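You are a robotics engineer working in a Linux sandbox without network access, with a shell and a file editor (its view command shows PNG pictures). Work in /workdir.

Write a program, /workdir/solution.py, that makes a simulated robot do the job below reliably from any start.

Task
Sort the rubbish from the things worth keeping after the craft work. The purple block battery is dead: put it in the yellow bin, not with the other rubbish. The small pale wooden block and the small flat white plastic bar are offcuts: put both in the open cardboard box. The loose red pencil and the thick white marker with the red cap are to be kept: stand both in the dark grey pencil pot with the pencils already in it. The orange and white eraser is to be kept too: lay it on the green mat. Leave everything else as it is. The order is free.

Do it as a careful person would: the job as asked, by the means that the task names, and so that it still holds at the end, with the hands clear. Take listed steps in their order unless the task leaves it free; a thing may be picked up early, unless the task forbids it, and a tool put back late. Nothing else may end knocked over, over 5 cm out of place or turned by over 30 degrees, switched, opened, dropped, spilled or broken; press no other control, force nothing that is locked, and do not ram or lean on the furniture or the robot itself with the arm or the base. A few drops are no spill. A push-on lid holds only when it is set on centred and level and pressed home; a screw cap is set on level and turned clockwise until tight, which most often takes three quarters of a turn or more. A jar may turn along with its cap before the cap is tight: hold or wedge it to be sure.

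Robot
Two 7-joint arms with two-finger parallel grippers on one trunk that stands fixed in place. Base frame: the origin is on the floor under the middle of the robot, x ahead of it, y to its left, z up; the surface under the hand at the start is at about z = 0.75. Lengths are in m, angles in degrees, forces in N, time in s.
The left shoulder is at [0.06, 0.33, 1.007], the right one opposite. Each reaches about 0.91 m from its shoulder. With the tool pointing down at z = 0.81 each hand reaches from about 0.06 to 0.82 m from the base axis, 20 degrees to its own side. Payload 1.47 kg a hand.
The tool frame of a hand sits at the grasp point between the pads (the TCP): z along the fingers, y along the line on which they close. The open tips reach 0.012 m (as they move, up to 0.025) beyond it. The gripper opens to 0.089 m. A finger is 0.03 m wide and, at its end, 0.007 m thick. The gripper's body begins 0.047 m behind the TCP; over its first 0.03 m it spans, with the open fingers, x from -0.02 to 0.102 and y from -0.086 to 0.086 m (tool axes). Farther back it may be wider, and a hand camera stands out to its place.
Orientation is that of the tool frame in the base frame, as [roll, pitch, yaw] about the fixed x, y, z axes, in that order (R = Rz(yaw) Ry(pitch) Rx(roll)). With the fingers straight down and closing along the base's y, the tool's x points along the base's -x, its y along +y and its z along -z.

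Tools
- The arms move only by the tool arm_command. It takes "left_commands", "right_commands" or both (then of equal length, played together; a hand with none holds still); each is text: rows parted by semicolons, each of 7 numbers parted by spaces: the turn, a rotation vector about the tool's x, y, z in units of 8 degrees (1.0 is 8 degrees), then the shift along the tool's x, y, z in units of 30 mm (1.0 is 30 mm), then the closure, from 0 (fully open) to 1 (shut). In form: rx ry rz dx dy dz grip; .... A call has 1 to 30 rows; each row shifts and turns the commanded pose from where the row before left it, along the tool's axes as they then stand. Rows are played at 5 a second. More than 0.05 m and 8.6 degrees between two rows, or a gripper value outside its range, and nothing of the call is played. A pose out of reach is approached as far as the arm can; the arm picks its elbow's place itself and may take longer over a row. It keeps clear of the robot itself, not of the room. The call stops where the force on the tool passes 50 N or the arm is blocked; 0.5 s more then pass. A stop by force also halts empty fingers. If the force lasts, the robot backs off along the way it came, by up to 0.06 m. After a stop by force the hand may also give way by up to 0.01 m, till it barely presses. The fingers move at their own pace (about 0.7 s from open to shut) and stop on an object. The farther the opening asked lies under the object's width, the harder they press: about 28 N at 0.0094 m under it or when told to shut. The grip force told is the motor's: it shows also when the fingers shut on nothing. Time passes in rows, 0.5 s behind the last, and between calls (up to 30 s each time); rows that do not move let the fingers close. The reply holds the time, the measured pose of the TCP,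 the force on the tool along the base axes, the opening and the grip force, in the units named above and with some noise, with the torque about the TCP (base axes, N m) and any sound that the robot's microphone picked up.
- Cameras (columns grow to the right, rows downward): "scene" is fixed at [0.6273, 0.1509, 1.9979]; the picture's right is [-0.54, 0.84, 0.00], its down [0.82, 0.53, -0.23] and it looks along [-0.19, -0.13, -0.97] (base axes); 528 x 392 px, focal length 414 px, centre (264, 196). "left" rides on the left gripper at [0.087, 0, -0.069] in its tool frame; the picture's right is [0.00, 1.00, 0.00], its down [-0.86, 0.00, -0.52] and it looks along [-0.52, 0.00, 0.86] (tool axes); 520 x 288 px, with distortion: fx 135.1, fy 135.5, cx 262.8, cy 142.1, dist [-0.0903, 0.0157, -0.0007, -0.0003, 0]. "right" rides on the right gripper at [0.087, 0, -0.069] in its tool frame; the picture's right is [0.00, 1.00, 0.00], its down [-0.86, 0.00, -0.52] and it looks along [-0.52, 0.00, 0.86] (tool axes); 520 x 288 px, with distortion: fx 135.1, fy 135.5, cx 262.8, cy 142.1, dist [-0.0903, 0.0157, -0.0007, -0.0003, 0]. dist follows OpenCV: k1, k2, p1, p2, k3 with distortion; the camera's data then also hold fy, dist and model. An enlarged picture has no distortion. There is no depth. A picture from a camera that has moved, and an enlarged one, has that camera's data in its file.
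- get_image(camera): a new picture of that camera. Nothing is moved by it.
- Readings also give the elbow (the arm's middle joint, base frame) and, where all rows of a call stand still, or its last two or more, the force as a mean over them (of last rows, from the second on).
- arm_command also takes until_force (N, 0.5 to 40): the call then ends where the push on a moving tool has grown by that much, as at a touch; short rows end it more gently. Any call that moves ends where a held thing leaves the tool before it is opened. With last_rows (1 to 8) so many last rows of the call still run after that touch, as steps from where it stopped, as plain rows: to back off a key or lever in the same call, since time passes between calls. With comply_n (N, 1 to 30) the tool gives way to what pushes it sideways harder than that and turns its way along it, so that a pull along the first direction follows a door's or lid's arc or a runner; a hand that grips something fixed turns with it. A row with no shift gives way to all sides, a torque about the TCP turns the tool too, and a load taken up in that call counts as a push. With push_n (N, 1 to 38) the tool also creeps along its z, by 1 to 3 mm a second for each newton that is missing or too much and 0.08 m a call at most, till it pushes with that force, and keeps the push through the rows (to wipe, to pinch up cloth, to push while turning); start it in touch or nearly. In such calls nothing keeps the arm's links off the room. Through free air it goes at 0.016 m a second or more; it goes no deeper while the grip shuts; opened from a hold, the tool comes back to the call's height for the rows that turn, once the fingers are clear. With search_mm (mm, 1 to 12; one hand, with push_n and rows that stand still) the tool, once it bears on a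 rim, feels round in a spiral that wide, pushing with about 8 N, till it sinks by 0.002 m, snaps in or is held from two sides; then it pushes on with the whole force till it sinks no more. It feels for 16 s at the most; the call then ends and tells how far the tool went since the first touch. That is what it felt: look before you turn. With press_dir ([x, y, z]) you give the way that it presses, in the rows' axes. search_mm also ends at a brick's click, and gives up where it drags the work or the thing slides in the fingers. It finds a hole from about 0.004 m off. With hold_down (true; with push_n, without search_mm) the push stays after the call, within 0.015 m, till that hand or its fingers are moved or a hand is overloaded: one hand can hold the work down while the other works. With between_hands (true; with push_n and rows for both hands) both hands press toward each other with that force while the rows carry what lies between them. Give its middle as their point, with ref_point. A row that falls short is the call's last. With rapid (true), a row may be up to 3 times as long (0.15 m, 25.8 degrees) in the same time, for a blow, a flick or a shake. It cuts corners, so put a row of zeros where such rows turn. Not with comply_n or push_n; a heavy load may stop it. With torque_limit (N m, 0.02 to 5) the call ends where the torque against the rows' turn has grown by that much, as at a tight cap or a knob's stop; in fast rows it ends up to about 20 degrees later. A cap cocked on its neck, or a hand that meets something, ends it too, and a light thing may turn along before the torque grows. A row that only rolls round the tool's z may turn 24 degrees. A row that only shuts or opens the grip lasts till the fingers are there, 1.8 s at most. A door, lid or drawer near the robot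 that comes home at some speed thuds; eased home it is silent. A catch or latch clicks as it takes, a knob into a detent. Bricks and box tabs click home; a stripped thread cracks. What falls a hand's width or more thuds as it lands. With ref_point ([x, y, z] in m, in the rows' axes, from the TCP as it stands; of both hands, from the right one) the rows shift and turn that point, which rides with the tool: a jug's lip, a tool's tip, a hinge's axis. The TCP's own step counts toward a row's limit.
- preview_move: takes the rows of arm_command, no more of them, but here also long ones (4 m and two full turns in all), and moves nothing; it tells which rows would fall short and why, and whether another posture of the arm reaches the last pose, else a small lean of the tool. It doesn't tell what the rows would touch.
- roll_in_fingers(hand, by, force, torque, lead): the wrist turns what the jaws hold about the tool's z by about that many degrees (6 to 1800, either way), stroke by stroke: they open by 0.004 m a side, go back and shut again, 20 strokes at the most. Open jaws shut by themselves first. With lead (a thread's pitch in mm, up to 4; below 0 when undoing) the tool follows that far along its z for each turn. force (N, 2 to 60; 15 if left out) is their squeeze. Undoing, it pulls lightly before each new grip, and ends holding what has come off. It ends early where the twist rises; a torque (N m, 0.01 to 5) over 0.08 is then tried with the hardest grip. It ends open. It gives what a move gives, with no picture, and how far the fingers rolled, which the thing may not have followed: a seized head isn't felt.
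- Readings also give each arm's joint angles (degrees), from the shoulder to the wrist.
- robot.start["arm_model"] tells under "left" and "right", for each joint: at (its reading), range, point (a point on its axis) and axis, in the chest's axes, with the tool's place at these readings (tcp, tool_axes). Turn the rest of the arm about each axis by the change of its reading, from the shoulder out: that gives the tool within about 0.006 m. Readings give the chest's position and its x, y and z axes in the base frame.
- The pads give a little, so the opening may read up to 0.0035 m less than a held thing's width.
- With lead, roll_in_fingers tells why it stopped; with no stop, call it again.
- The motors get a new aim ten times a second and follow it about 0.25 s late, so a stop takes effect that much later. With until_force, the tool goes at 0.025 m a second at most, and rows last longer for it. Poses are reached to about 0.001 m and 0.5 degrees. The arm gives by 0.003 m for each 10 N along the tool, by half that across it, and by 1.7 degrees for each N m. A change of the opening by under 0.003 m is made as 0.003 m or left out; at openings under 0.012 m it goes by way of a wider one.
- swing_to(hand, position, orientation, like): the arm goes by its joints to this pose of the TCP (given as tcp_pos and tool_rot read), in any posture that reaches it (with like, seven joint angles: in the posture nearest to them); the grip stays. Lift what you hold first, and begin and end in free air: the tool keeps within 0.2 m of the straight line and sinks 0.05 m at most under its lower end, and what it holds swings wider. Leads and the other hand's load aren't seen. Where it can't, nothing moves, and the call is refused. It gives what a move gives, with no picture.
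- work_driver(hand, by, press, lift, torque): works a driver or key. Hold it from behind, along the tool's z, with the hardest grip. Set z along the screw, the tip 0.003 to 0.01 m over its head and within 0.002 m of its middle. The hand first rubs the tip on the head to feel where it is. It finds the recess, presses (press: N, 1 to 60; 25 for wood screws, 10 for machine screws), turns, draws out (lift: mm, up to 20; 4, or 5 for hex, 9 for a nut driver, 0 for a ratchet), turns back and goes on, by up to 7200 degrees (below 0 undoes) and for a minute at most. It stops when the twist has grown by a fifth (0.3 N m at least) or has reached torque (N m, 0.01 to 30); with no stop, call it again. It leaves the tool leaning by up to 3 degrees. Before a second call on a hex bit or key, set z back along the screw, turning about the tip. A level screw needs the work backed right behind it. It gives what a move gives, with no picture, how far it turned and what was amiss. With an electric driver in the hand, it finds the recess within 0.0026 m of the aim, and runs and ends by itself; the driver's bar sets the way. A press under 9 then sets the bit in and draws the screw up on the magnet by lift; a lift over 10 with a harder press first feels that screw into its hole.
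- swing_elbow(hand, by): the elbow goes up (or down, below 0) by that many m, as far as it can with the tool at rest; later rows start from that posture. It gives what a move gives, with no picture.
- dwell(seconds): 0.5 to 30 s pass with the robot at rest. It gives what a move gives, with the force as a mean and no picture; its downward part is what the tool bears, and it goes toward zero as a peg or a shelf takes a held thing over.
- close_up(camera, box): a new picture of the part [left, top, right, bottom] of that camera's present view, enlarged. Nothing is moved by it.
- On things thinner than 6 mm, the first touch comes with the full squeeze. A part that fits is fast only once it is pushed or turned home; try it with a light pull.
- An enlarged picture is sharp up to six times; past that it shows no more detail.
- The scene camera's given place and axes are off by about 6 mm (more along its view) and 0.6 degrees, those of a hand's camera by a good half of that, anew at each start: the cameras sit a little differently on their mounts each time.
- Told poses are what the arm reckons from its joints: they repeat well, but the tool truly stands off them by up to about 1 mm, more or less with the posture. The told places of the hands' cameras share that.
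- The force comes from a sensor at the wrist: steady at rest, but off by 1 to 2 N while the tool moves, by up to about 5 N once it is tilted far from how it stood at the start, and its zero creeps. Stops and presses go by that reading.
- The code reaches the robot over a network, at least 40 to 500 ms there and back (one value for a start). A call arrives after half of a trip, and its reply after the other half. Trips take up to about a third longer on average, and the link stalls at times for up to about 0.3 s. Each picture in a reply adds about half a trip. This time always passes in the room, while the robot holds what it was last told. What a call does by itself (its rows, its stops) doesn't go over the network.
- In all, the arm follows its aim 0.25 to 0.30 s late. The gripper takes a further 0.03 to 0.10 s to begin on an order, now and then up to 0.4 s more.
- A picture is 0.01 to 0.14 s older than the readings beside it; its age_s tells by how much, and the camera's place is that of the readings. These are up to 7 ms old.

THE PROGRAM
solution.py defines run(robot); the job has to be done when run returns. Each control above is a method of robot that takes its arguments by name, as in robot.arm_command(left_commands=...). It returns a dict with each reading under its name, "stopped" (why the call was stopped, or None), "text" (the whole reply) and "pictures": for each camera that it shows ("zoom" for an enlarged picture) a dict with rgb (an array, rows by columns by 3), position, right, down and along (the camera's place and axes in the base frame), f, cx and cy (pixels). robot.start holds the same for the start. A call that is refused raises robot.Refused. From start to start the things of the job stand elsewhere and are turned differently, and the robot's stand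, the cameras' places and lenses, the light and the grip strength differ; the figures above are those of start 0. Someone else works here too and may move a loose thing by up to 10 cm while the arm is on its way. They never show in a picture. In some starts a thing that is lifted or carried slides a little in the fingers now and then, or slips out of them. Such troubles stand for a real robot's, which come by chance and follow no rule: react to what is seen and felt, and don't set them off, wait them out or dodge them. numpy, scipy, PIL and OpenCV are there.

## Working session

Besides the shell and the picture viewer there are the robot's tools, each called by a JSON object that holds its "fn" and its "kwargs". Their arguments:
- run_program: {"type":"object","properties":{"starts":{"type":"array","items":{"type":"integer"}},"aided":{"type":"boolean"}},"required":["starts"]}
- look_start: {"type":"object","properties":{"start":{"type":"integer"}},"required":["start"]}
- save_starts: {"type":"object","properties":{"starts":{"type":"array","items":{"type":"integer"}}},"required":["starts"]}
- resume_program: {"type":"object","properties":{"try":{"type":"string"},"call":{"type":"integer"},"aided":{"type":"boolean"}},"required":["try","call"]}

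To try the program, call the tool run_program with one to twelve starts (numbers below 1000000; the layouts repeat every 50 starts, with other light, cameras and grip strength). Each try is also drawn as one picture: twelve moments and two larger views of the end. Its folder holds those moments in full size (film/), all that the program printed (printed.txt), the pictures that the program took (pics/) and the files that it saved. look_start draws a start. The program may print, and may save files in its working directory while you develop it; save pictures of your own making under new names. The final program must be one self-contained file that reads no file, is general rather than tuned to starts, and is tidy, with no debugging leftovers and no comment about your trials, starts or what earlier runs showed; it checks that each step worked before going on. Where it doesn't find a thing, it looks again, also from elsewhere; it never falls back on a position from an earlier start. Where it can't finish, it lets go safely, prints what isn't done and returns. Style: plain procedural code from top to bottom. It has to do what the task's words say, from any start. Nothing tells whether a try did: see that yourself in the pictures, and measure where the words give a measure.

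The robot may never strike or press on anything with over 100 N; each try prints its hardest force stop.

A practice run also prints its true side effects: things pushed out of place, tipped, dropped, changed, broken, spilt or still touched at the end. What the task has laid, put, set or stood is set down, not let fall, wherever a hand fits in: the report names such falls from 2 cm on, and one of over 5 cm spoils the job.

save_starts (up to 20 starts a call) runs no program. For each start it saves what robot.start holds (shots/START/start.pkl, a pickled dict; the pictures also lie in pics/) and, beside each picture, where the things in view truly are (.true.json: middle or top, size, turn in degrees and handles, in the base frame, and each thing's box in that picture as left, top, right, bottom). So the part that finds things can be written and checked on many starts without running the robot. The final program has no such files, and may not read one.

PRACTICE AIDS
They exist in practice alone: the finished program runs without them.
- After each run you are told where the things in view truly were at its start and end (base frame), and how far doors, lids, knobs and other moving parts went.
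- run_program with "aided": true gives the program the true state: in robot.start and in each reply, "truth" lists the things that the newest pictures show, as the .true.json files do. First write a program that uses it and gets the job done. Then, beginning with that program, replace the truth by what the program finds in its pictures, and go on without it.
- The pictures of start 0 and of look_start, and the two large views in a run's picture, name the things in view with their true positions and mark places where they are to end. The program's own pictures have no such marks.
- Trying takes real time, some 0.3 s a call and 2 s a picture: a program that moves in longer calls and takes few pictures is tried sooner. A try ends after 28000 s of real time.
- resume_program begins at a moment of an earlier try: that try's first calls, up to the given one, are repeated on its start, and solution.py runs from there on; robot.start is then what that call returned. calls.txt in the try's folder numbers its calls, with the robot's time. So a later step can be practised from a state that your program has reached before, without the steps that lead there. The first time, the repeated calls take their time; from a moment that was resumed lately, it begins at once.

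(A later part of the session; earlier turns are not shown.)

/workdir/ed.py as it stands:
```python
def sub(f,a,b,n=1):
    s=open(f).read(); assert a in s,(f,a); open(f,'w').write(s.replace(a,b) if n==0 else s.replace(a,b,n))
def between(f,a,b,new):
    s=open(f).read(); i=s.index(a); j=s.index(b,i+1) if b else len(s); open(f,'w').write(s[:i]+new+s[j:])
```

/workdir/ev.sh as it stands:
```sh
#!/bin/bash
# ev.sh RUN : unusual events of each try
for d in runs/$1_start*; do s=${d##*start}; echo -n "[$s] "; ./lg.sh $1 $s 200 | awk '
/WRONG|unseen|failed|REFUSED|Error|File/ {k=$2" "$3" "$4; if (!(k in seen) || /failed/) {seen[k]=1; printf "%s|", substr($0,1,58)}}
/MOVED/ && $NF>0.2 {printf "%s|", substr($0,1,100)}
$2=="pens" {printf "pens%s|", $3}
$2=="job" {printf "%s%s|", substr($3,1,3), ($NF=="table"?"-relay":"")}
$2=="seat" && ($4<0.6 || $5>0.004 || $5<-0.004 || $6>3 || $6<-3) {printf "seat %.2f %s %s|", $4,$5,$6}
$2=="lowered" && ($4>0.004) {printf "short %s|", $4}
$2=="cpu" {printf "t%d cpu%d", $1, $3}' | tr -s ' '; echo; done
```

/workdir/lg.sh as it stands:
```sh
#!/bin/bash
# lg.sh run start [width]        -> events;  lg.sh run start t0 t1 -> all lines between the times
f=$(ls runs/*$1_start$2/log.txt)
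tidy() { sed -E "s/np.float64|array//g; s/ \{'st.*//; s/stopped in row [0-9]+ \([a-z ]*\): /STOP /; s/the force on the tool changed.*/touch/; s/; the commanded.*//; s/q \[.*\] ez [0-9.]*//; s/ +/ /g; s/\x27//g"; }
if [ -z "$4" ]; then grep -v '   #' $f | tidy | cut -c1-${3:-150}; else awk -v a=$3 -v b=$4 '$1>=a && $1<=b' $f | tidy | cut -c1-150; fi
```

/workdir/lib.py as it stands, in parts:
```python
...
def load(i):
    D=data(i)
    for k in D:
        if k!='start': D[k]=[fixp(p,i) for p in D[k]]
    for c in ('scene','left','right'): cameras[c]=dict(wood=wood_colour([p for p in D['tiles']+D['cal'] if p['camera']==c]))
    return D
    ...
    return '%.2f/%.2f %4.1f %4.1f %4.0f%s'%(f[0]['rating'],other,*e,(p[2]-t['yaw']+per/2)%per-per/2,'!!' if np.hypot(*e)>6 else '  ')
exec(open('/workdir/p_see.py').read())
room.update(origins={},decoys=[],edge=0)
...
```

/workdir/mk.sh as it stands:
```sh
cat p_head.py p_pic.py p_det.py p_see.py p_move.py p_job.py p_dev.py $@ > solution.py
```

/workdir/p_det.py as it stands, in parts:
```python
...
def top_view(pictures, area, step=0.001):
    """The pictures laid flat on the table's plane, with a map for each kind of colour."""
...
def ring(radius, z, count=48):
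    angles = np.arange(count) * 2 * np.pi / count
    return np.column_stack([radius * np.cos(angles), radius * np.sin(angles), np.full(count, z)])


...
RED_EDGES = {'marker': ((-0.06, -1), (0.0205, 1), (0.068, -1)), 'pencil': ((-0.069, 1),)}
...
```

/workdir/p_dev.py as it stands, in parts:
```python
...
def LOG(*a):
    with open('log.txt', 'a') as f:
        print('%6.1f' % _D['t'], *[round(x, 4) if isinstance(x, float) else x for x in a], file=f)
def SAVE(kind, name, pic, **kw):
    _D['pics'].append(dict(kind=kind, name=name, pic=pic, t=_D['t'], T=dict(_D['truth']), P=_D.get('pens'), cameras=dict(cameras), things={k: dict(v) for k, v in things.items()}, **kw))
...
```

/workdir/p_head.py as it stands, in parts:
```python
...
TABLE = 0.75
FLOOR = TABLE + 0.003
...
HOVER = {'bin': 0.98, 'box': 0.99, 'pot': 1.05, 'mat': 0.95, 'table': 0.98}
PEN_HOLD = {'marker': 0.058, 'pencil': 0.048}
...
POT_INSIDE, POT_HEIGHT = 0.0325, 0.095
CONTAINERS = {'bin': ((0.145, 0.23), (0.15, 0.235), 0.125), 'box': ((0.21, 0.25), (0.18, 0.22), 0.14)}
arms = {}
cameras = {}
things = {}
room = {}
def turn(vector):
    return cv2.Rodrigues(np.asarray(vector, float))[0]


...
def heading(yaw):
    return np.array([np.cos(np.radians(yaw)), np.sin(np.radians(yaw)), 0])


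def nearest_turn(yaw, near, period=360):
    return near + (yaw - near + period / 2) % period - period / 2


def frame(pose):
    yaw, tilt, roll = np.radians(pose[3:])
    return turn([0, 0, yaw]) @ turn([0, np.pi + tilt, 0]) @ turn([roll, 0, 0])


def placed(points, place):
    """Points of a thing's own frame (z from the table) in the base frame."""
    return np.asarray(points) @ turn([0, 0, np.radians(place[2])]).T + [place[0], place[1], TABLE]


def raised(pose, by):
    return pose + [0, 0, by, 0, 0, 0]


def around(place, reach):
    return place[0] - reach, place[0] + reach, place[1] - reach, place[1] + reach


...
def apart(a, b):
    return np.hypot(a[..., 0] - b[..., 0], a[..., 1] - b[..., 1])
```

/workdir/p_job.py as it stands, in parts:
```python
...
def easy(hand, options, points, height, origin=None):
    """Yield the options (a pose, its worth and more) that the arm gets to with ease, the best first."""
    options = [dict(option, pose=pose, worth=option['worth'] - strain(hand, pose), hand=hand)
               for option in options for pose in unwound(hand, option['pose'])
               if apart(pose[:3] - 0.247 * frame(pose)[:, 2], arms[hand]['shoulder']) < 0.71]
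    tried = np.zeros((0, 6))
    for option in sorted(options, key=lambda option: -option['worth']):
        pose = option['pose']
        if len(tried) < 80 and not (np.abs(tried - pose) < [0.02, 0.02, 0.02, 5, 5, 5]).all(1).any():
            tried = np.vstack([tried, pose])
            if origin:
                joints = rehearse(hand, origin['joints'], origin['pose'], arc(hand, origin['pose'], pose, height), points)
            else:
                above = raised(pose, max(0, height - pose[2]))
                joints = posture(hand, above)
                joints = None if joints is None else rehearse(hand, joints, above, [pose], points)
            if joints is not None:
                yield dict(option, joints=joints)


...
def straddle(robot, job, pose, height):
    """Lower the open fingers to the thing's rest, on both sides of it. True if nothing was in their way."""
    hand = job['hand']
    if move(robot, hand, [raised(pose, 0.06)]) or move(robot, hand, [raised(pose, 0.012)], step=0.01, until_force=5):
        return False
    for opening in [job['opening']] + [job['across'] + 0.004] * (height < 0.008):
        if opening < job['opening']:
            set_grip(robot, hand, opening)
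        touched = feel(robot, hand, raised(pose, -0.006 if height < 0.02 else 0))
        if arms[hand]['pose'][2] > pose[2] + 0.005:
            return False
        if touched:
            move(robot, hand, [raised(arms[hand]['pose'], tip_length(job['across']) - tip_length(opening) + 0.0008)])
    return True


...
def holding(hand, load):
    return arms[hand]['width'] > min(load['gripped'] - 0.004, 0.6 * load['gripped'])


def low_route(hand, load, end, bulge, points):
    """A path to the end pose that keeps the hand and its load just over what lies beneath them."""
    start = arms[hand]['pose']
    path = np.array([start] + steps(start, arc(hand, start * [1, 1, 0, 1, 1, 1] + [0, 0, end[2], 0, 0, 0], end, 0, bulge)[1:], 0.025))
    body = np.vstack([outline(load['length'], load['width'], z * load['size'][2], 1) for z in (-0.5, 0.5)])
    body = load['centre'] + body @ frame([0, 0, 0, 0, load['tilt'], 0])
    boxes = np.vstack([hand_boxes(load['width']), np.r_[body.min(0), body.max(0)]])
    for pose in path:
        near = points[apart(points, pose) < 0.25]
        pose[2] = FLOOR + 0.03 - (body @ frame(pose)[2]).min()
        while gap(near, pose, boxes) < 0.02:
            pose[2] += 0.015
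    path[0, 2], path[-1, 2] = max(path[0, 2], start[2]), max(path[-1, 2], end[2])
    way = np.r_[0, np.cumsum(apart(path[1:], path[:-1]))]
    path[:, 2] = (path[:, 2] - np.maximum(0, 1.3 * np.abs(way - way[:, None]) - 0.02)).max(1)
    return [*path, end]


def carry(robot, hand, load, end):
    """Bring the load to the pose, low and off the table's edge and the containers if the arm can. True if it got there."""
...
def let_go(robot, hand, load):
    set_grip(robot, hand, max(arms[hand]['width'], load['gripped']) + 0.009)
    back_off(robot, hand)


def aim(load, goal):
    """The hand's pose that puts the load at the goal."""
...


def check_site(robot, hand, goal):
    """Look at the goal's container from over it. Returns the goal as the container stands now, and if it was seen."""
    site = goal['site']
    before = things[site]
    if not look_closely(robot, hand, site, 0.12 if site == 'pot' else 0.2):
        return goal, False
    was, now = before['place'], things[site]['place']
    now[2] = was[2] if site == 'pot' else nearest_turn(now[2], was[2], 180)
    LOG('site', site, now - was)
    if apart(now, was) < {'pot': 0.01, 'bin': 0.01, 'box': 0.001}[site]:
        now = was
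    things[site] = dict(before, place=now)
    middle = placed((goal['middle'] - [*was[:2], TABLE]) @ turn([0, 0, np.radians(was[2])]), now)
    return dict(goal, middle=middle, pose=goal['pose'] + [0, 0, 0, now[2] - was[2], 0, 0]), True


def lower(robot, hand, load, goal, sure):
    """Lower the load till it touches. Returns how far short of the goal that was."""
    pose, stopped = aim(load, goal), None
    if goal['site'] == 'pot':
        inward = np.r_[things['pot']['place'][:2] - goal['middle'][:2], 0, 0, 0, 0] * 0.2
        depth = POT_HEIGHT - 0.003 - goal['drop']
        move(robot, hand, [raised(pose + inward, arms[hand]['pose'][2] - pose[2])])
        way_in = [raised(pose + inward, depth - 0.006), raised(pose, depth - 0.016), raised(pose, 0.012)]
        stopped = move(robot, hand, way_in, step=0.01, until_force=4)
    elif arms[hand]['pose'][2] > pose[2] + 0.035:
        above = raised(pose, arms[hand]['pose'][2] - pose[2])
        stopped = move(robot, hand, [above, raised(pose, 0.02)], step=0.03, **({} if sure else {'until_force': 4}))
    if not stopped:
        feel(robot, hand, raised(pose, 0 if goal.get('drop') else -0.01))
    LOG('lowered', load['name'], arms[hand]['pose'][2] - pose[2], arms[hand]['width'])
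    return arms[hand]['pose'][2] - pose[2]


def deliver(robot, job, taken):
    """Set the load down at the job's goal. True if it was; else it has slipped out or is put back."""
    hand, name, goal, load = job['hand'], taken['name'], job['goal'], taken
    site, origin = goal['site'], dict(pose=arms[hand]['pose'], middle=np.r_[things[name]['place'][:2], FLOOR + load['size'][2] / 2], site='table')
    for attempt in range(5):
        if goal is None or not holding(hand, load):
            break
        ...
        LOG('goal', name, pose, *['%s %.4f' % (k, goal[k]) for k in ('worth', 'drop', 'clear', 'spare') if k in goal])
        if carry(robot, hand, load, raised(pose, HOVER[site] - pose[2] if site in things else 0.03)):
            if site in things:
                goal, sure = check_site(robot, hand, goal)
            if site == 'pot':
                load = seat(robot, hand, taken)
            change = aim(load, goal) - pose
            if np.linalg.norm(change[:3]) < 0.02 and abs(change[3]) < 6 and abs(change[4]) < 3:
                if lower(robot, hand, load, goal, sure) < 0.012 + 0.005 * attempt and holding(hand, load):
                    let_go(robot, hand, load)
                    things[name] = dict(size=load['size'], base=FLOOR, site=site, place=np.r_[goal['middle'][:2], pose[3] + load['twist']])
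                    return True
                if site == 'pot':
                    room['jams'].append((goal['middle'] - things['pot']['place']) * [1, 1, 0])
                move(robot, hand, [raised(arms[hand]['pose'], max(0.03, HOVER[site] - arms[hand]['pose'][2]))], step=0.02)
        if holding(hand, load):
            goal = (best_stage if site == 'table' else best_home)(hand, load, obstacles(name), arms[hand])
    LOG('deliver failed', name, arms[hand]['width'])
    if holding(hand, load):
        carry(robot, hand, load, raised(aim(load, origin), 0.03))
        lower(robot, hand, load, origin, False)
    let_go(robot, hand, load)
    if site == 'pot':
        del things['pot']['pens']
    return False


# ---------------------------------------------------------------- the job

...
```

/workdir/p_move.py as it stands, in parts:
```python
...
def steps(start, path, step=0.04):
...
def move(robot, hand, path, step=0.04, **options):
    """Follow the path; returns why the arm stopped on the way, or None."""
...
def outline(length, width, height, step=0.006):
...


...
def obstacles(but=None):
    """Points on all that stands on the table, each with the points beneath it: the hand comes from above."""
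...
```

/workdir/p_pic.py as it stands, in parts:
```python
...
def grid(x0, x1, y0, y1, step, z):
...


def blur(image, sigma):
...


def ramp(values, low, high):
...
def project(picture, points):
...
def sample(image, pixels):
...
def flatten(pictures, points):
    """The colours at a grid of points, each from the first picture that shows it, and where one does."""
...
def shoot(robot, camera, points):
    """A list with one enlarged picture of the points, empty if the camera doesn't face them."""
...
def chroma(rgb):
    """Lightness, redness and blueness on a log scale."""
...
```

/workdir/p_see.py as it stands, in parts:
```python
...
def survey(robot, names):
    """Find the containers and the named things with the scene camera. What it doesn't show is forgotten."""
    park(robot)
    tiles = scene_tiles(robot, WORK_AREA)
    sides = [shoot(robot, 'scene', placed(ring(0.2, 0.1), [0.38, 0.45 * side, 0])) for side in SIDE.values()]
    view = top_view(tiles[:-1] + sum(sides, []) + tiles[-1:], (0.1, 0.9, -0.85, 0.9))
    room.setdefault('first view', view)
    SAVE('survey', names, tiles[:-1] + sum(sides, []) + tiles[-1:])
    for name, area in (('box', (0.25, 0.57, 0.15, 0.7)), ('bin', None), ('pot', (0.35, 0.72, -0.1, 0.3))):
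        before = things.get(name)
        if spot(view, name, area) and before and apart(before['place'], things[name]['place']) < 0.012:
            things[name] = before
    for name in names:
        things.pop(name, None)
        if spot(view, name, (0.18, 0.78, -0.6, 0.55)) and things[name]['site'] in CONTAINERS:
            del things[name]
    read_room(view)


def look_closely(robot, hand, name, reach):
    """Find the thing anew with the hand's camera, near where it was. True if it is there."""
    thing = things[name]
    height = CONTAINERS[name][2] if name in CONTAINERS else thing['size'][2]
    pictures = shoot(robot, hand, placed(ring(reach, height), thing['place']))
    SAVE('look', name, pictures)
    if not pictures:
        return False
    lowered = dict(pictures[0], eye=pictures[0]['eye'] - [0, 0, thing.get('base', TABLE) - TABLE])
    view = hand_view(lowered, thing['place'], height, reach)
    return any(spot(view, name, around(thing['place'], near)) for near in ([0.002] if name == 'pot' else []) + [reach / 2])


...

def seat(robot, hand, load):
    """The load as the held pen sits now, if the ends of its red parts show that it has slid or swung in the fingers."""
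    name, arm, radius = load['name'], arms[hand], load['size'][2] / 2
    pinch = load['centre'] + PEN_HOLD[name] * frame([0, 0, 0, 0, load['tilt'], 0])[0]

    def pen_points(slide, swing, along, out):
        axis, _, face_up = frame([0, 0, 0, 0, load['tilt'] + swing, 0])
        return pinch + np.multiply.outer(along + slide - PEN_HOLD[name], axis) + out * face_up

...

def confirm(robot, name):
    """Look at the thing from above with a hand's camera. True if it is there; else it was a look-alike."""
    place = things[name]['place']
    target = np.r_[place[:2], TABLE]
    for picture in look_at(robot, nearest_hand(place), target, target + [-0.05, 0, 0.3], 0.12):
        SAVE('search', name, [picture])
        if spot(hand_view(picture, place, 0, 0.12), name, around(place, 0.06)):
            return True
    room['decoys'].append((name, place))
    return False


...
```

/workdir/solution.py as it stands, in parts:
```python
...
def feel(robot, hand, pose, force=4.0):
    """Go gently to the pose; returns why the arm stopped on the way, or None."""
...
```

```bash
cd /workdir && mkdir -p bak && cp p_*.py bak/ && cat > e1.py <<'E'
from ed import *
sub('p_see.py','''    view = top_view(tiles[:-1] + sum(sides, []) + tiles[-1:], (0.1, 0.9, -0.85, 0.9))
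    room.setdefault('first view', view)
    SAVE('survey', names, tiles[:-1] + sum(sides, []) + tiles[-1:])
''','''    room['pictures'] = tiles[:-1] + sum(sides, []) + tiles[-1:]
    view = top_view(room['pictures'], (0.1, 0.9, -0.85, 0.9))
    room.setdefault('first view', view)
    SAVE('survey', names, room['pictures'])
''')
sub('p_see.py','''def look_closely(''','''def unmoved(robot, name):
    """True if the scene camera shows a corner of the container's rim just as the last survey did."""
    place, (_, rim, height) = things[name]['place'], CONTAINERS[name]
    pictures, scores = shoot(robot, 'scene', placed(ring(0.2, height), place)), [0]
    SAVE('unmoved', name, pictures, before=room['pictures'])
    for corner in placed(outline(*rim, height, 1), place):
        points = grid(*around(corner, 0.06), 0.0015, corner[2])
        (now, _), (before, seen) = flatten(pictures, points), flatten(room['pictures'], points)
        match = cv2.matchTemplate(before, now[16:-16, 16:-16], cv2.TM_CCOEFF_NORMED)
        if seen.all() and match[15:18, 15:18].max() == match.max():
            scores.append(match.max())
    LOG('unmoved', name, np.round(scores, 2))
    return max(scores) > 0.9


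def look_closely(''')
between('p_see.py','def seat(','def confirm(','''def pen_points(load, slide, swing, along, out):
    """Points of the held pen in the tool frame, once it has slid and swung in the fingers."""
    hold = PEN_HOLD[load['name']]
    axis, _, face_up = frame([0, 0, 0, 0, load['tilt'] + swing, 0])
    return load['centre'] + hold * frame([0, 0, 0, 0, load['tilt'], 0])[0] + np.multiply.outer(along + slide - hold, axis) + out * face_up


def pen_shift(robot, hand, load):
    """How far the held pen has slid and swung in the fingers, by the ends of its red parts; None if it hasn't."""
    name, arm, radius = load['name'], arms[hand], load['size'][2] / 2
    bounds = np.vstack([pen_points(load, 0, swing, np.array([-0.09, 0.09]), 0) + [0, swing / 1000, 0] for swing in (-30, 30)])
    for picture in shoot(robot, hand, arm['pose'][:3] + bounds @ arm['axes'].T):
        SAVE('seat', name, [picture], load=load, pose=arm['pose'], axes=arm['axes'])
        _, red, blue = chroma(blur(picture['rgb'], 0.7))
        red = ramp(red - cameras[hand]['wood'][0], 0.1, 0.45) * ramp(blue, -0.45, -0.25)
        edges, signs = np.array(RED_EDGES[name]).T
        along = edges[:, None, None] + signs[:, None, None] * np.outer([1, -1], [0.0005, 0.002, 0.004, 0.006])
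        slides = np.arange(-0.02, 0.0201, 0.0005) if len(edges) > 1 else [0]
        ways = np.array([(slide, swing) for slide in slides for swing in np.arange(-30, 30.1, 0.5)])
        points = np.array([pen_points(load, *way, along.ravel(), radius) for way in ways])
        on, left, right = (sample(red, project(picture, arm['pose'][:3] + (points + [0, y, 0]) @ arm['axes'].T))
                           for y in (0, radius + 0.003, -radius - 0.003))
        shares = np.maximum(0, on - np.maximum(left, right)).reshape(len(ways), -1, 2, 4).mean(3)
        ratings = (shares[..., 0] - shares[..., 1]).mean(1)
        small = (np.abs(ways) < [0.006, 4.5]).all(1)
        LOG('seat', name, ratings.max(), *(ways[ratings.argmax()] if ratings.max() > max(0.6, ratings[small].max() + 0.25) else [0, 0]), ratings[small].max(), *ways[ratings.argmax()])
        if ratings.max() > max(0.6, ratings[small].max() + 0.25):
            return ways[ratings.argmax()]
    return None


def seat(robot, hand, load):
    """The load as the held pen sits now. A shift counts only if it shows against two backgrounds."""
    first, pose = pen_shift(robot, hand, load), arms[hand]['pose']
    if first is None:
        return load
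    move(robot, hand, [pose + np.r_[0.05 * heading(pose[3] + 90), 0, 0, 0]])
    second = pen_shift(robot, hand, load)
    move(robot, hand, [pose])
    if second is None or (np.abs(second - first) > [0.004, 4]).any():
        return load
    return dict(load, tilt=load['tilt'] + second[1], centre=pen_points(load, *second, 0, 0))


''')
sub('p_job.py',"* (height < 0.008):","* (height < 0.006):")
E
python e1.py && sed -n '/^def low_route/,/^def let_go/p' p_job.py | head -5; for s in 19 25; do t=$(grep "grip pencil" runs/018_start$s/log.txt | tail -1 | awk '{print $1}'); ./lg.sh 018 $s $t $(python -c "print($t+50)") | grep -v -E 'truth|spot|err' | head -24; done
```

```text
def low_route(hand, load, end, bulge, points):
    """A path to the end pose that keeps the hand and its load just over what lies beneath them."""
    start = arms[hand]['pose']
    path = np.array([start] + steps(start, arc(hand, start * [1, 1, 0, 1, 1, 1] + [0, 0, end[2], 0, 0, 0], end, 0, bulge)[1:], 0.025))
    body = np.vstack([outline(load['length'], load['width'], z * load['size'][2], 1) for z in (-0.5, 0.5)])
 494.4 #251 l [ 0.3203 -0.004 0.7777] w 0.0079 F [-0.2, -0.3, -0.4] 
 494.4 grip pencil dz -0.0002 width 0.0079
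 494.4 goal pencil [ 0.5478 0.0913 0.8957 84. -35. 0. ] worth 0.0069 drop 0.0140 clear 0.0048 spare 0.0034
 494.4 carry 35 [0.18 0.2 0.23 0.25 0.26 0.28 0.28 0.3 0.31 0.31 0.3 0.3 ]
 502.4 #252 l [0.4965 0.0567 1.0635] w 0.0079 F [-0.2, 0.0, -0.4] 
 505.3 #253 l [0.5471 0.0915 1.0502] w 0.0079 F [0.3, 0.1, -0.2] 
 505.3 site pot [0.0007 0.0013 0. ]
 505.3 seat pencil 0.71541613 0.0 16.5 0.0 0.0 16.5
 505.3 goal pencil [ 0.5482 0.0956 0.9021 84. -18.5 0. ] worth 0.0073 drop 0.0140 clear 0.0055 spare 0.0034
 505.3 carry 6 [0.3 0.3]
 514.5 #256 l [0.5486 0.0955 1.05 ] w 0.0079 F [-0.1, 0.3, -0.5] 
 514.5 site pot [0. 0.0003 0. ]
 514.5 seat pencil 0.5297966 0 0 0.5297966 0.0 1.0
 514.5 goal pencil [ 0.5478 0.0913 0.8957 84. -35. 0. ] worth 0.0068 drop 0.0140 clear 0.0047 spare 0.0034
 514.5 carry 6 [0.3 0.3]
 523.8 #259 l [0.5474 0.0911 1.0505] w 0.0079 F [0.1, 0.1, -0.4] 
 523.8 site pot [0.0009 0.0011 0. ]
 523.8 seat pencil 0.63961315 0.0 16.0 0.38164204 0.0 16.0
 523.8 goal pencil [ 0.5482 0.0954 0.9019 84. -19. 0. ] worth 0.0073 drop 0.0140 clear 0.0055 spare 0.0034
 523.8 carry 6 [0.3 0.3]
 532.6 #262 l [0.5482 0.0953 1.0494] w 0.0079 F [0.2, 0.4, -0.5] 
 532.6 site pot [0.0002 0.0005 0. ]
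 532.6 seat pencil 0.7037962 0 0 0.7037962 0.0 1.0
 532.6 goal pencil [ 0.5478 0.0913 0.8957 84. -35. 0. ] worth 0.0068 drop 0.0140 clear 0.0047 spare 0.0034
 724.5 #362 r [ 0.4037 -0.015 0.7779] w 0.0082 F [0.0, 1.6, 0.2] 
 724.5 grip pencil dz 0.0 width 0.0082
 724.5 goal pencil [ 0.4808 0.1081 0.8825 6. -35. 0. ] worth 0.0002 drop 0.0000 clear 0.0019 spare 0.0033
 724.5 carry 17 [0.19 0.23 0.27 0.29 0.29 0.3 ]
 730.7 #363 r [0.4807 0.1073 1.0497] w 0.0082 F [-0.1, 0.2, 0.0] 
 730.7 site pot [0.0036 0.0016 0. ]
 730.7 seat pencil 0.79032147 0.0 -7.0 0.454713 0.0 -7.0
 730.7 goal pencil [ 0.5188 0.0938 0.8934 -48. -42. 0. ] worth 0.0000 drop 0.0140 clear 0.0039 spare 0.0011
 730.7 carry 11 [0.3 0.3 0.31 0.31]
 742.2 #366 r [0.5187 0.0939 1.0496] w 0.007 F [0.3, 1.0, -0.2] 
 742.2 unseen pot hand
 742.2 unseen pot hand
 742.2 seat pencil 0.85356146 0 0 0.85356146 0.0 0.0
 742.2 goal pencil [ 0.4808 0.1081 0.8825 6. -35. 0. ] worth 0.0002 drop 0.0000 clear 0.0019 spare 0.0033
 742.2 carry 11 [0.32 0.32 0.3 0.3 ]
 754.1 #369 r [0.4816 0.1084 1.0506] w 0.007 F [0.0, 0.6, 0.2] 
 754.1 site pot [0.003 0.0021 0. ]
 754.1 seat pencil 0.74634206 0 0 0.7065357 0.0 -8.5
 756.5 #372 r [0.4845 0.1062 1.0505] w 0.007 F [0.0, 0.6, -0.3] 
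 764.0 #373 r [0.4819 0.1078 0.895 ] w 0.007 F [0.3, 0.9, -0.1] 
 765.8 #374 r [0.4807 0.1082 0.8831] w 0.007 F [0.2, 0.5, 0.8] STOP touch
 765.8 lowered pencil 0.0006 0.007
 767.1 #375 r [0.4807 0.1083 0.8831] w 0.0172 F [0.0, 0.7, -0.5] 
 769.1 #376 r [0.4804 0.1083 0.9128] w 0.0172 F [0.1, 0.4, -0.2] 
```

```bash
cd /workdir && cat > e2.py <<'E'
from ed import *
sub('p_job.py','''    tried = np.zeros((0, 6))
    for option in sorted(options, key=lambda option: -option['worth']):''','''    tried, yaw = np.zeros((0, 6)), origin and origin['pose'][3]
    for option in sorted(options, key=lambda option: (1e-5 * abs(option['pose'][3] - yaw) if origin else 0) - option['worth']):''')
sub('p_job.py','''    return [*path, end]
''','''    path = np.array(steps(start, [*path, end], 0.004))
    moves = np.diff(path, axis=0, prepend=[start])
    rows = np.cumsum(np.maximum(np.linalg.norm(moves[:, :3], axis=1) / 0.04, np.linalg.norm(moves[:, 3:], axis=1) / 6))
    return [*path[np.unique(np.searchsorted(rows, np.arange(1, rows[-1])))], end]
''')
between('p_job.py','def check_site(','# ---------------------------------------------------------------- the job','''def check_site(robot, hand, goal):
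    """Look at the goal's container from over it. Returns the goal as the container stands now."""
    site = goal['site']
    before = things[site]
    if not look_closely(robot, hand, site, 0.12 if site == 'pot' else 0.2):
        return goal
    was, now = before['place'], things[site]['place']
    now[2] = was[2] if site == 'pot' else nearest_turn(now[2], was[2], 180)
    LOG('site', site, now - was)
    if apart(now, was) < 0.012 and abs(now[2] - was[2]) < 5:
        now = was
    things[site] = dict(before, place=now)
    middle = placed((goal['middle'] - [*was[:2], TABLE]) @ turn([0, 0, np.radians(was[2])]), now)
    return dict(goal, middle=middle, pose=goal['pose'] + [0, 0, 0, now[2] - was[2], 0, 0])


def lower(robot, hand, load, goal):
    """Lower the load till it touches. Returns how far short of the goal that was."""
    pose = aim(load, goal)
    way_in = [raised(pose, arms[hand]['pose'][2] - pose[2]), raised(pose, 0.012)]
    if goal['site'] == 'pot':
        inward = np.r_[things['pot']['place'][:2] - goal['middle'][:2], 0, 0, 0, 0] * 0.2
        depth = POT_HEIGHT - 0.003 - goal['drop']
        move(robot, hand, [way_in[0] + inward])
        way_in[:1] = [raised(pose + inward, depth - 0.006), raised(pose, depth - 0.016)]
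    move(robot, hand, way_in + [raised(pose, 0 if goal.get('drop') else -0.01)], step=0.005, until_force=4)
    LOG('lowered', load['name'], arms[hand]['pose'][2] - pose[2], arms[hand]['width'])
    return arms[hand]['pose'][2] - pose[2]


def deliver(robot, job, taken):
    """Set the load down at the job's goal. True if it was; else it has slipped out or is put back."""
    hand, name, goal, load = job['hand'], taken['name'], job['goal'], taken
    site, origin = goal['site'], dict(pose=arms[hand]['pose'], middle=np.r_[things[name]['place'][:2], FLOOR + load['size'][2] / 2], site='table')
    for attempt in range(5):
        if goal is None or not holding(hand, load):
            break
        pose = aim(load, goal)
        unsure = site == 'pot' or (site in CONTAINERS and (attempt > 0 or not unmoved(robot, site)))
        LOG('goal', name, pose, *['%s %.4f' % (k, goal[k]) for k in ('worth', 'drop', 'clear', 'spare') if k in goal])
        if carry(robot, hand, load, raised(pose, HOVER[site] - pose[2] if unsure else 0.04)):
            if unsure:
                goal = check_site(robot, hand, goal)
            if site == 'pot':
                load = seat(robot, hand, taken)
            change = aim(load, goal) - pose
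            if np.linalg.norm(change[:3]) < 0.02 and abs(change[3]) < 6 and abs(change[4]) < 3:
                if lower(robot, hand, load, goal) < 0.012 + 0.005 * attempt and holding(hand, load):
                    let_go(robot, hand, load)
                    things[name] = dict(size=load['size'], base=FLOOR, site=site, place=np.r_[goal['middle'][:2], pose[3] + load['twist']])
                    return True
                if site == 'pot':
                    room['jams'].append((goal['middle'] - things['pot']['place']) * [1, 1, 0])
                move(robot, hand, [raised(arms[hand]['pose'], max(0.03, HOVER[site] - arms[hand]['pose'][2]))], step=0.02)
        if holding(hand, load):
            goal = (best_stage if site == 'table' else best_home)(hand, load, obstacles(name), arms[hand])
    LOG('deliver failed', name, arms[hand]['width'])
    if holding(hand, load):
        carry(robot, hand, load, raised(aim(load, origin), 0.04))
        lower(robot, hand, load, origin)
    let_go(robot, hand, load)
    if site == 'pot':
        del things['pot']['pens']
    return False


''')
E
python e2.py; grep -h "#" runs/018_start19/log.txt | sed -n '100,104p' | cut -c1-200
```

```text
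 144.5    # spot pencil scene 0.75 [  0.31    0.054 279.452]
 144.5    # err pencil scene 0.75 [ 1.2  1.1 -0.5]
 157.9    #84 l [0.4456 0.6534 1.0251] w 0.0888 F [0.0, 0.2, -0.2] q [-41   5   0 102   0  74 -42] ez 1.2951  
 160.5    #85 l [0.6506 0.2518 1.0001] w 0.0888 F [-0.4, -0.3, -0.2] q [  7  24   1  80   0  76 -83] ez 1.2529  
 163.2    #86 l [0.6505 0.2482 0.8498] w 0.0384 F [-0.2, -0.4, -0.3] q [  6  31   2  94  -1  54 -82] ez 1.2311  
```

```bash
cd /workdir && cat > e3.py <<'E'
from ed import *
sub('p_job.py','''Returns the goal as the container stands now."""''','''Returns the goal as the container stands now, and if it was seen."""''')
sub('p_job.py','''0.2):
        return goal
''','''0.2):
        return goal, False
''')
sub('p_job.py','''now[2] - was[2], 0, 0])
''','''now[2] - was[2], 0, 0]), True
''')
between('p_job.py','def lower(','    LOG(\'lowered\'','''def lower(robot, hand, load, goal, sure):
    """Lower the load till it touches, by feel all the way unless the way is sure. Returns how far short of the goal that was."""
    pose, stopped = aim(load, goal), None
    above = raised(pose, arms[hand]['pose'][2] - pose[2])
    if goal['site'] == 'pot':
        inward = np.r_[things['pot']['place'][:2] - goal['middle'][:2], 0, 0, 0, 0] * 0.2
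        depth = POT_HEIGHT - 0.003 - goal['drop']
        move(robot, hand, [above + inward])
        way_in = [raised(pose + inward, depth - 0.006), raised(pose, depth - 0.016), raised(pose, 0.012)]
        stopped = move(robot, hand, way_in, step=0.01, until_force=4)
    elif above[2] > pose[2] + 0.05:
        stopped = move(robot, hand, [above, raised(pose, 0.04)], **({} if sure else {'until_force': 4}))
    if not stopped:
        feel(robot, hand, raised(pose, 0 if goal.get('drop') else -0.01))
''')
sub('p_job.py','''        unsure = site == 'pot' or (site in CONTAINERS and (attempt > 0 or not unmoved(robot, site)))
''','''        sure = site not in things or (site in CONTAINERS and attempt == 0 and unmoved(robot, site))
''')
sub('p_job.py','''HOVER[site] - pose[2] if unsure else 0.04)):
            if unsure:
                goal = check_site(robot, hand, goal)
''','''0.04 if sure else HOVER[site] - pose[2])):
            if not sure:
                goal, sure = check_site(robot, hand, goal)
''')
sub('p_job.py','lower(robot, hand, load, goal) <','lower(robot, hand, load, goal, sure) <')
sub('p_job.py','lower(robot, hand, load, origin)','lower(robot, hand, load, origin, False)')
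sub('ev.sh','''$2=="lowered"''','''$2=="unmoved" {printf "%s|", substr($0,index($0,"[")) }
$2=="lowered"''')
E
python e3.py; sh mk.sh; python -c "import ast;ast.parse(open('solution.py').read())"
```

```text
(no output)
```

{"fn": "run_program", "kwargs": {"starts": [0,1,2,3,4,7], "aided": true}}

```text
start 0: the program ran to its end; ended at 507 s after 276 calls; force stops 0; side effects: none; picture: runs/019_start0/film.png
truly, at the start (base frame, m): block battery middle [0.459, 0.0, 0.774], turned 153.0 degrees; used battery bin middle [0.366, -0.356, 0.812], turned -122.0 degrees; beech block middle [0.3, -0.09, 0.754], turned 48.0 degrees; open cardboard box middle [0.412, 0.487, 0.82], turned -88.0 degrees; acrylic bar middle [0.65, 0.25, 0.755], turned -90.0 degrees; eraser middle [0.392, -0.019, 0.756], turned -90.0 degrees; craft mat middle [0.816, 0.05, 0.751], turned -90.0 degrees; blunt pencil middle [0.38, 0.158, 0.753], turned 147.0 degrees; pencil pot middle [0.53, 0.1, 0.797], turned -90.0 degrees; marker pen middle [0.517, -0.114, 0.759], turned 123.0 degrees; pencil middle [0.518, 0.117, 0.831], turned 153.0 degrees; pencil middle [0.517, 0.097, 0.82], turned -132.0 degrees; pencil middle [0.526, 0.082, 0.828], turned -76.0 degrees; pencil middle [0.535, 0.115, 0.825], turned 107.0 degrees; pencil middle [0.545, 0.088, 0.83], turned -13.0 degrees; pencil middle [0.55, 0.102, 0.83], turned 38.0 degrees
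truly, at the end (base frame, m): block battery middle [0.356, -0.374, 0.778], turned 148.0 degrees; used battery bin middle [0.366, -0.356, 0.812], turned -122.0 degrees; beech block middle [0.398, 0.49, 0.765], turned 166.0 degrees; open cardboard box middle [0.412, 0.487, 0.82], turned -88.0 degrees; acrylic bar middle [0.387, 0.491, 0.758], turned 1.0 degrees; eraser middle [0.66, 0.278, 0.759], turned -90.0 degrees; craft mat middle [0.816, 0.05, 0.751], turned -90.0 degrees; blunt pencil middle [0.508, 0.109, 0.823], turned -118.0 degrees; pencil pot middle [0.53, 0.1, 0.797], turned -90.0 degrees; marker pen middle [0.547, 0.116, 0.822], turned 132.0 degrees
truly, parts that move: shavings drawer slides from 0 (shut) to 48 (open) mm: -0 at the start, -0 to -0 on the way, -0 at the end; glue gun trigger slides from 0 (shut) to 10 (open) mm: -0 at the start, -0 to -0 on the way, -0 at the end

start 1: the program ran to its end; ended at 784 s after 355 calls; force stops 0; side effects: none; picture: runs/019_start1/film.png
truly, at the start (base frame, m): block battery middle [0.236, 0.021, 0.774], turned -33.0 degrees; used battery bin middle [0.332, -0.42, 0.812], turned -147.0 degrees; beech block middle [0.254, -0.161, 0.754], turned -166.0 degrees; open cardboard box middle [0.318, 0.535, 0.82], turned -109.0 degrees; acrylic bar middle [0.6, 0.25, 0.755], turned -90.0 degrees; eraser middle [0.379, 0.041, 0.756], turned -29.0 degrees; craft mat middle [0.766, 0.05, 0.751], turned -90.0 degrees; blunt pencil middle [0.33, 0.255, 0.753], turned 132.0 degrees; pencil pot middle [0.48, 0.1, 0.797], turned -90.0 degrees; marker pen middle [0.499, -0.106, 0.759], turned 65.0 degrees; pencil middle [0.476, 0.082, 0.828], turned -76.0 degrees; pencil middle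 [0.495, 0.088, 0.83], turned -13.0 degrees; pencil middle [0.468, 0.117, 0.831], turned 153.0 degrees; pencil middle [0.5, 0.102, 0.83], turned 38.0 degrees; pencil middle [0.467, 0.097, 0.82], turned -132.0 degrees; pencil middle [0.485, 0.115, 0.825], turned 107.0 degrees
truly, at the end (base frame, m): block battery middle [0.351, -0.409, 0.778], turned -58.0 degrees; used battery bin middle [0.332, -0.42, 0.812], turned -147.0 degrees; beech block middle [0.341, 0.533, 0.76], turned -59.0 degrees; open cardboard box middle [0.318, 0.535, 0.82], turned -109.0 degrees; acrylic bar middle [0.289, 0.544, 0.758], turned -19.0 degrees; eraser middle [0.611, 0.209, 0.759], turned -45.0 degrees; craft mat middle [0.766, 0.05, 0.751], turned -90.0 degrees; blunt pencil middle [0.454, 0.109, 0.823], turned -10.0 degrees; pencil pot middle [0.48, 0.1, 0.797], turned -90.0 degrees; marker pen middle [0.496, 0.114, 0.822], turned 99.0 degrees
truly, parts that move: shavings drawer slides from 0 (shut) to 48 (open) mm: -0 at the start, -0 to -0 on the way, -0 at the end; glue gun trigger slides from 0 (shut) to 10 (open) mm: -0 at the start, -0 to -0 on the way, -0 at the end

start 2: the program ran to its end; ended at 595 s after 306 calls; force stops 0; side effects: none; picture: runs/019_start2/film.png
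truly, at the start (base frame, m): block battery middle [0.458, -0.097, 0.774], turned 95.0 degrees; used battery bin middle [0.328, -0.382, 0.812], turned -175.0 degrees; beech block middle [0.403, -0.192, 0.754], turned -133.0 degrees; open cardboard box middle [0.385, 0.469, 0.82], turned -174.0 degrees; acrylic bar middle [0.65, 0.25, 0.755], turned -90.0 degrees; eraser middle [0.289, -0.05, 0.756], turned -113.0 degrees; craft mat middle [0.816, 0.05, 0.751], turned -90.0 degrees; blunt pencil middle [0.336, 0.097, 0.753], turned 133.0 degrees; pencil pot middle [0.53, 0.1, 0.797], turned -90.0 degrees; marker pen middle [0.51, -0.16, 0.759], turned 22.0 degrees; pencil middle [0.518, 0.117, 0.831], turned 153.0 degrees; pencil middle [0.526, 0.082, 0.828], turned -76.0 degrees; pencil middle [0.535, 0.115, 0.825], turned 107.0 degrees; pencil middle [0.545, 0.088, 0.83], turned -13.0 degrees; pencil middle [0.55, 0.102, 0.83], turned 38.0 degrees
truly, at the end (base frame, m): block battery middle [0.348, -0.381, 0.778], turned 96.0 degrees; used battery bin middle [0.328, -0.382, 0.813], turned -175.0 degrees; beech block middle [0.391, 0.426, 0.76], turned -85.0 degrees; open cardboard box middle [0.385, 0.469, 0.82], turned -174.0 degrees; acrylic bar middle [0.386, 0.495, 0.758], turned -85.0 degrees; eraser middle [0.66, 0.279, 0.759], turned -90.0 degrees; craft mat middle [0.816, 0.05, 0.751], turned -90.0 degrees; blunt pencil middle [0.51, 0.114, 0.823], turned 174.0 degrees; pencil pot middle [0.532, 0.101, 0.797], turned -94.0 degrees; marker pen middle [0.551, 0.114, 0.821], turned 91.0 degrees
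truly, parts that move: shavings drawer slides from 0 (shut) to 48 (open) mm: -0 at the start, -0 to -0 on the way, -0 at the end

start 3: the program ran to its end; ended at 520 s after 306 calls; force stops 0; side effects: none; picture: runs/019_start3/film.png
truly, at the start (base frame, m): block battery middle [0.385, 0.035, 0.774], turned 95.0 degrees; used battery bin middle [0.387, -0.424, 0.812], turned -159.0 degrees; beech block middle [0.485, 0.152, 0.754], turned 13.0 degrees; open cardboard box middle [0.396, 0.387, 0.82], turned 175.0 degrees; acrylic bar middle [0.65, 0.2, 0.755], turned -90.0 degrees; eraser middle [0.438, -0.169, 0.756], turned 56.0 degrees; craft mat middle [0.816, 0.0, 0.751], turned -90.0 degrees; blunt pencil middle [0.364, -0.025, 0.753], turned -174.0 degrees; pencil pot middle [0.53, 0.05, 0.797], turned -90.0 degrees; marker pen middle [0.549, -0.185, 0.759], turned -65.0 degrees; pencil middle [0.518, 0.067, 0.831], turned 153.0 degrees; pencil middle [0.535, 0.065, 0.825], turned 107.0 degrees; pencil middle [0.517, 0.047, 0.82], turned -132.0 degrees; pencil middle [0.526, 0.032, 0.828], turned -76.0 degrees; pencil middle [0.55, 0.052, 0.83], turned 38.0 degrees; pencil middle [0.545, 0.038, 0.83], turned -13.0 degrees
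truly, at the end (base frame, m): block battery middle [0.407, -0.415, 0.778], turned 20.0 degrees; used battery bin middle [0.387, -0.424, 0.812], turned -159.0 degrees; beech block middle [0.394, 0.336, 0.76], turned 85.0 degrees; open cardboard box middle [0.397, 0.386, 0.82], turned 175.0 degrees; acrylic bar middle [0.402, 0.408, 0.758], turned -95.0 degrees; eraser middle [0.66, 0.23, 0.759], turned 45.0 degrees; craft mat middle [0.816, 0.0, 0.751], turned -90.0 degrees; blunt pencil middle [0.507, 0.06, 0.823], turned -93.0 degrees; pencil pot middle [0.531, 0.05, 0.797], turned -91.0 degrees; marker pen middle [0.548, 0.064, 0.822], turned 146.0 degrees
truly, parts that move: shavings drawer slides from 0 (shut) to 48 (open) mm: -0 at the start, -0 to -0 on the way, -0 at the end; glue gun trigger slides from 0 (shut) to 10 (open) mm: -0 at the start, -0 to -0 on the way, -0 at the end

start 4: the program ran to its end; ended at 762 s after 347 calls; force stops 0; side effects: none; picture: runs/019_start4/film.png
truly, at the start (base frame, m): block battery middle [0.439, -0.033, 0.774], turned 163.0 degrees; used battery bin middle [0.402, -0.416, 0.812], turned -26.0 degrees; beech block middle [0.545, -0.168, 0.754], turned 80.0 degrees; open cardboard box middle [0.407, 0.303, 0.82], turned 6.0 degrees; acrylic bar middle [0.7, 0.2, 0.755], turned -90.0 degrees; eraser middle [0.357, -0.184, 0.756], turned -129.0 degrees; craft mat middle [0.866, 0.0, 0.751], turned -90.0 degrees; blunt pencil middle [0.359, 0.113, 0.753], turned -37.0 degrees; pencil pot middle [0.58, 0.05, 0.797], turned -90.0 degrees; marker pen middle [0.59, -0.15, 0.759], turned -90.0 degrees; pencil middle [0.568, 0.067, 0.831], turned 153.0 degrees; pencil middle [0.567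, 0.047, 0.82], turned -132.0 degrees; pencil middle [0.576, 0.032, 0.828], turned -76.0 degrees; pencil middle [0.585, 0.065, 0.825], turned 107.0 degrees; pencil middle [0.595, 0.038, 0.83], turned -13.0 degrees; pencil middle [0.6, 0.052, 0.83], turned 38.0 degrees
truly, at the end (base frame, m): block battery middle [0.419, -0.426, 0.778], turned 64.0 degrees; used battery bin middle [0.402, -0.416, 0.813], turned -26.0 degrees; beech block middle [0.41, 0.267, 0.76], turned -84.0 degrees; open cardboard box middle [0.407, 0.303, 0.82], turned 6.0 degrees; acrylic bar middle [0.403, 0.336, 0.758], turned -84.0 degrees; eraser middle [0.7, 0.159, 0.759], turned -90.0 degrees; craft mat middle [0.866, 0.0, 0.751], turned -90.0 degrees; blunt pencil middle [0.587, 0.026, 0.823], turned 132.0 degrees; pencil pot middle [0.581, 0.05, 0.797], turned -91.0 degrees; marker pen middle [0.599, 0.063, 0.822], turned 115.0 degrees
truly, parts that move: shavings drawer slides from 0 (shut) to 48 (open) mm: -0 at the start, -0 to -0 on the way, -0 at the end; glue gun trigger slides from 0 (shut) to 10 (open) mm: -0 at the start, -0 to -0 on the way, -0 at the end; spare switch button slides from 0 (shut) to 2 (open) mm: -0 at the start, -0 to -0 on the way, -0 at the end; tester button slides from 0 (shut) to 2 (open) mm: -0 at the start, -0 to -0 on the way, -0 at the end

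start 7: the program ran to its end; ended at 487 s after 274 calls; force stops 0; side effects: none; picture: runs/019_start7/film.png
truly, at the start (base frame, m): block battery middle [0.512, -0.183, 0.774], turned 63.0 degrees; used battery bin middle [0.421, -0.397, 0.812], turned -68.0 degrees; beech block middle [0.535, -0.101, 0.754], turned 77.0 degrees; open cardboard box middle [0.417, 0.257, 0.82], turned -93.0 degrees; acrylic bar middle [0.7, 0.2, 0.755], turned -90.0 degrees; eraser middle [0.468, -0.015, 0.756], turned 176.0 degrees; craft mat middle [0.866, 0.0, 0.751], turned -90.0 degrees; blunt pencil middle [0.392, -0.202, 0.753], turned -21.0 degrees; pencil pot middle [0.58, 0.05, 0.797], turned -90.0 degrees; marker pen middle [0.441, -0.09, 0.759], turned 150.0 degrees; pencil middle [0.568, 0.067, 0.831], turned 153.0 degrees; pencil middle [0.576, 0.032, 0.828], turned -76.0 degrees; pencil middle [0.567, 0.047, 0.82], turned -132.0 degrees; pencil middle [0.585, 0.065, 0.825], turned 107.0 degrees; pencil middle [0.595, 0.038, 0.83], turned -13.0 degrees; pencil middle [0.6, 0.052, 0.83], turned 38.0 degrees
truly, at the end (base frame, m): block battery middle [0.428, -0.413, 0.778], turned -68.0 degrees; used battery bin middle [0.421, -0.397, 0.812], turned -68.0 degrees; beech block middle [0.433, 0.256, 0.764], turned 14.0 degrees; open cardboard box middle [0.417, 0.257, 0.82], turned -93.0 degrees; acrylic bar middle [0.39, 0.259, 0.758], turned -3.0 degrees; eraser middle [0.7, 0.231, 0.759], turned -90.0 degrees; craft mat middle [0.866, 0.0, 0.751], turned -90.0 degrees; blunt pencil middle [0.587, 0.025, 0.823], turned 126.0 degrees; pencil pot middle [0.581, 0.051, 0.797], turned -91.0 degrees; marker pen middle [0.598,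 0.066, 0.822], turned 116.0 degrees
truly, parts that move: shavings drawer slides from 0 (shut) to 48 (open) mm: -0 at the start, -0 to -0 on the way, -0 at the end; glue gun trigger slides from 0 (shut) to 10 (open) mm: -0 at the start, -0 to -0 on the way, -0 at the end; tester button slides from 0 (shut) to 2 (open) mm: -0 at the start, -0 to -0 on the way, -0 at the end
```

```bash
cd /workdir && ./ev.sh 019; ./lg.sh 019 0 130 | grep -A6 -E 'job block'; ./lg.sh 019 7 130 | grep -A6 -E 'job block'
```

```text
[0] pens6|bat|[0. 0.95 0.2 0.9 ]|bar|[0. 0.97 0.89]|blo|[0. 0.97 0.9 0.85 0.98]| 244.1 WRONG block hand 0.93 [-3.1 2.1 -0.6]|era|mar|pens7|pen-relay|pen|pens7| 499.7 unseen pencil scene| 499.7 unseen battery scene| 499.7 unseen bar scene| 499.7 WRONG block scene 0.96 [-1.5 6.1 0.1]| 499.7 unseen marker scene|t499 cpu136
[1] pens7|bat|[0. 0.98 0.84 0.96 0.92]|bar|[0. 0.91 0.95]|blo| 260.1 unseen block hand|blo|[0. 0.91 0.96]|era|mar-relay| 433.0 WRONG marker hand 0.72 [-2.7 -2.2 -0.9]| 445.9 take failed marker [ 0.0003 0.0002 -0.0005 -0.2976 |mar-relay|mar|pens7| 616.9 unseen marker scene|pen-relay|pen|pens7| 770.4 unseen pencil scene| 770.4 unseen battery scene|t770 cpu181
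[2] pens6|bat|[0. 0.71 0.85]|bar|[0. 0.98 0.91]|blo|[0. 0.99 0.98 0.91 0.89]|era|mar-relay| 335.8 WRONG marker hand 0.68 [-3.5 0.3 -1. ]|mar|pens6| 449.2 unseen marker scene|pen-relay|pen|pens7| 592.1 unseen battery scene| 592.1 unseen pencil scene|t592 cpu132
[3] pens6|bat|[0. 0.99 0.84 0.98 0.9 ]|bar|[0. 0.94 0.85]|blo|[0. 0.89 0.87]| 219.7 WRONG block hand 0.83 [ 2.1 -3.2 -0.9]|era| 261.7 unseen eraser hand|era|mar-relay|mar| 387.5 WRONG marker hand 0.84 [ 0.7 -4.3 -0.7]|pens7|pen|seat 0.56 0 0|pens7| 514.2 unseen pencil scene| 514.2 unseen battery scene| 514.2 unseen block scene| 514.2 unseen marker scene|t514 cpu134
[4] pens6|bat|[0. 0.92 0.96 0.9 0.9 ]|bar|[0. 0.86 0.97]|blo|[0. 0.94 0.97 0.99]|era| 347.2 deliver failed eraser 0.0|era| 396.1 take failed eraser [ 0.0002 0.0006 -0.0002 0.066 0.|era|mar-relay| 477.4 WRONG marker hand 0.80 [ 1.2 -3.8 -0.7]|mar|pens7|pen-relay|pen|pens8| 757.3 unseen battery scene| 757.3 WRONG block scene 0.58 [-2.9 12.2 2.5]| 757.3 unseen marker scene| 757.3 unseen pencil scene|t757 cpu150
[7] pens6|bat|[0. 0.62 0.91]|bar|[0. 0.98 0.97]|blo|[0. 0.98 0.76]|era|mar| 321.0 WRONG marker hand 0.80 [ 1.5 -3.6 -0.8]|pens7|pen-relay|pen|pens8| 486.3 unseen battery scene| 486.3 unseen marker scene| 486.3 unseen pencil scene|t486 cpu128
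 189.9 job block left [ 0.2886 -0.1008 0.7796 47.5092 15. 0. ] (0, 15, 0) 0.04 box
 230.3 grip block dz -0.001 width 0.0179
 230.3 unmoved box [0. 0.97 0.9 0.85 0.98]
 230.3 goal block [ 0.4102 0.4868 0.7976 166. 15. 0. ] worth 0.0161 drop 0.0160
 230.3 carry 23 [0.06 0.07 0.08 0.06 0.12 0.2 0.2 0.11]
 239.4 lowered block -0.0003 0.0179
 244.1 WRONG block hand 0.93 [-3.1 2.1 -0.6]
 179.8 job block left [ 0.5377 -0.0869 0.7766 76.3617 0. 0. ] (0, 0, 0) 0.04 box
 227.2 grip block dz -0.0003 width 0.018
 227.2 unmoved box [0. 0.98 0.76]
 227.2 goal block [ 0.4448 0.26 0.7953 12. -0.2 0. ] worth 0.0170 drop 0.0160
 227.2 carry 18 [0.07 0.12 0.14 0.19 0.19 0.13]
 235.3 lowered block 0.0007 0.018
 239.9 DONE block
```

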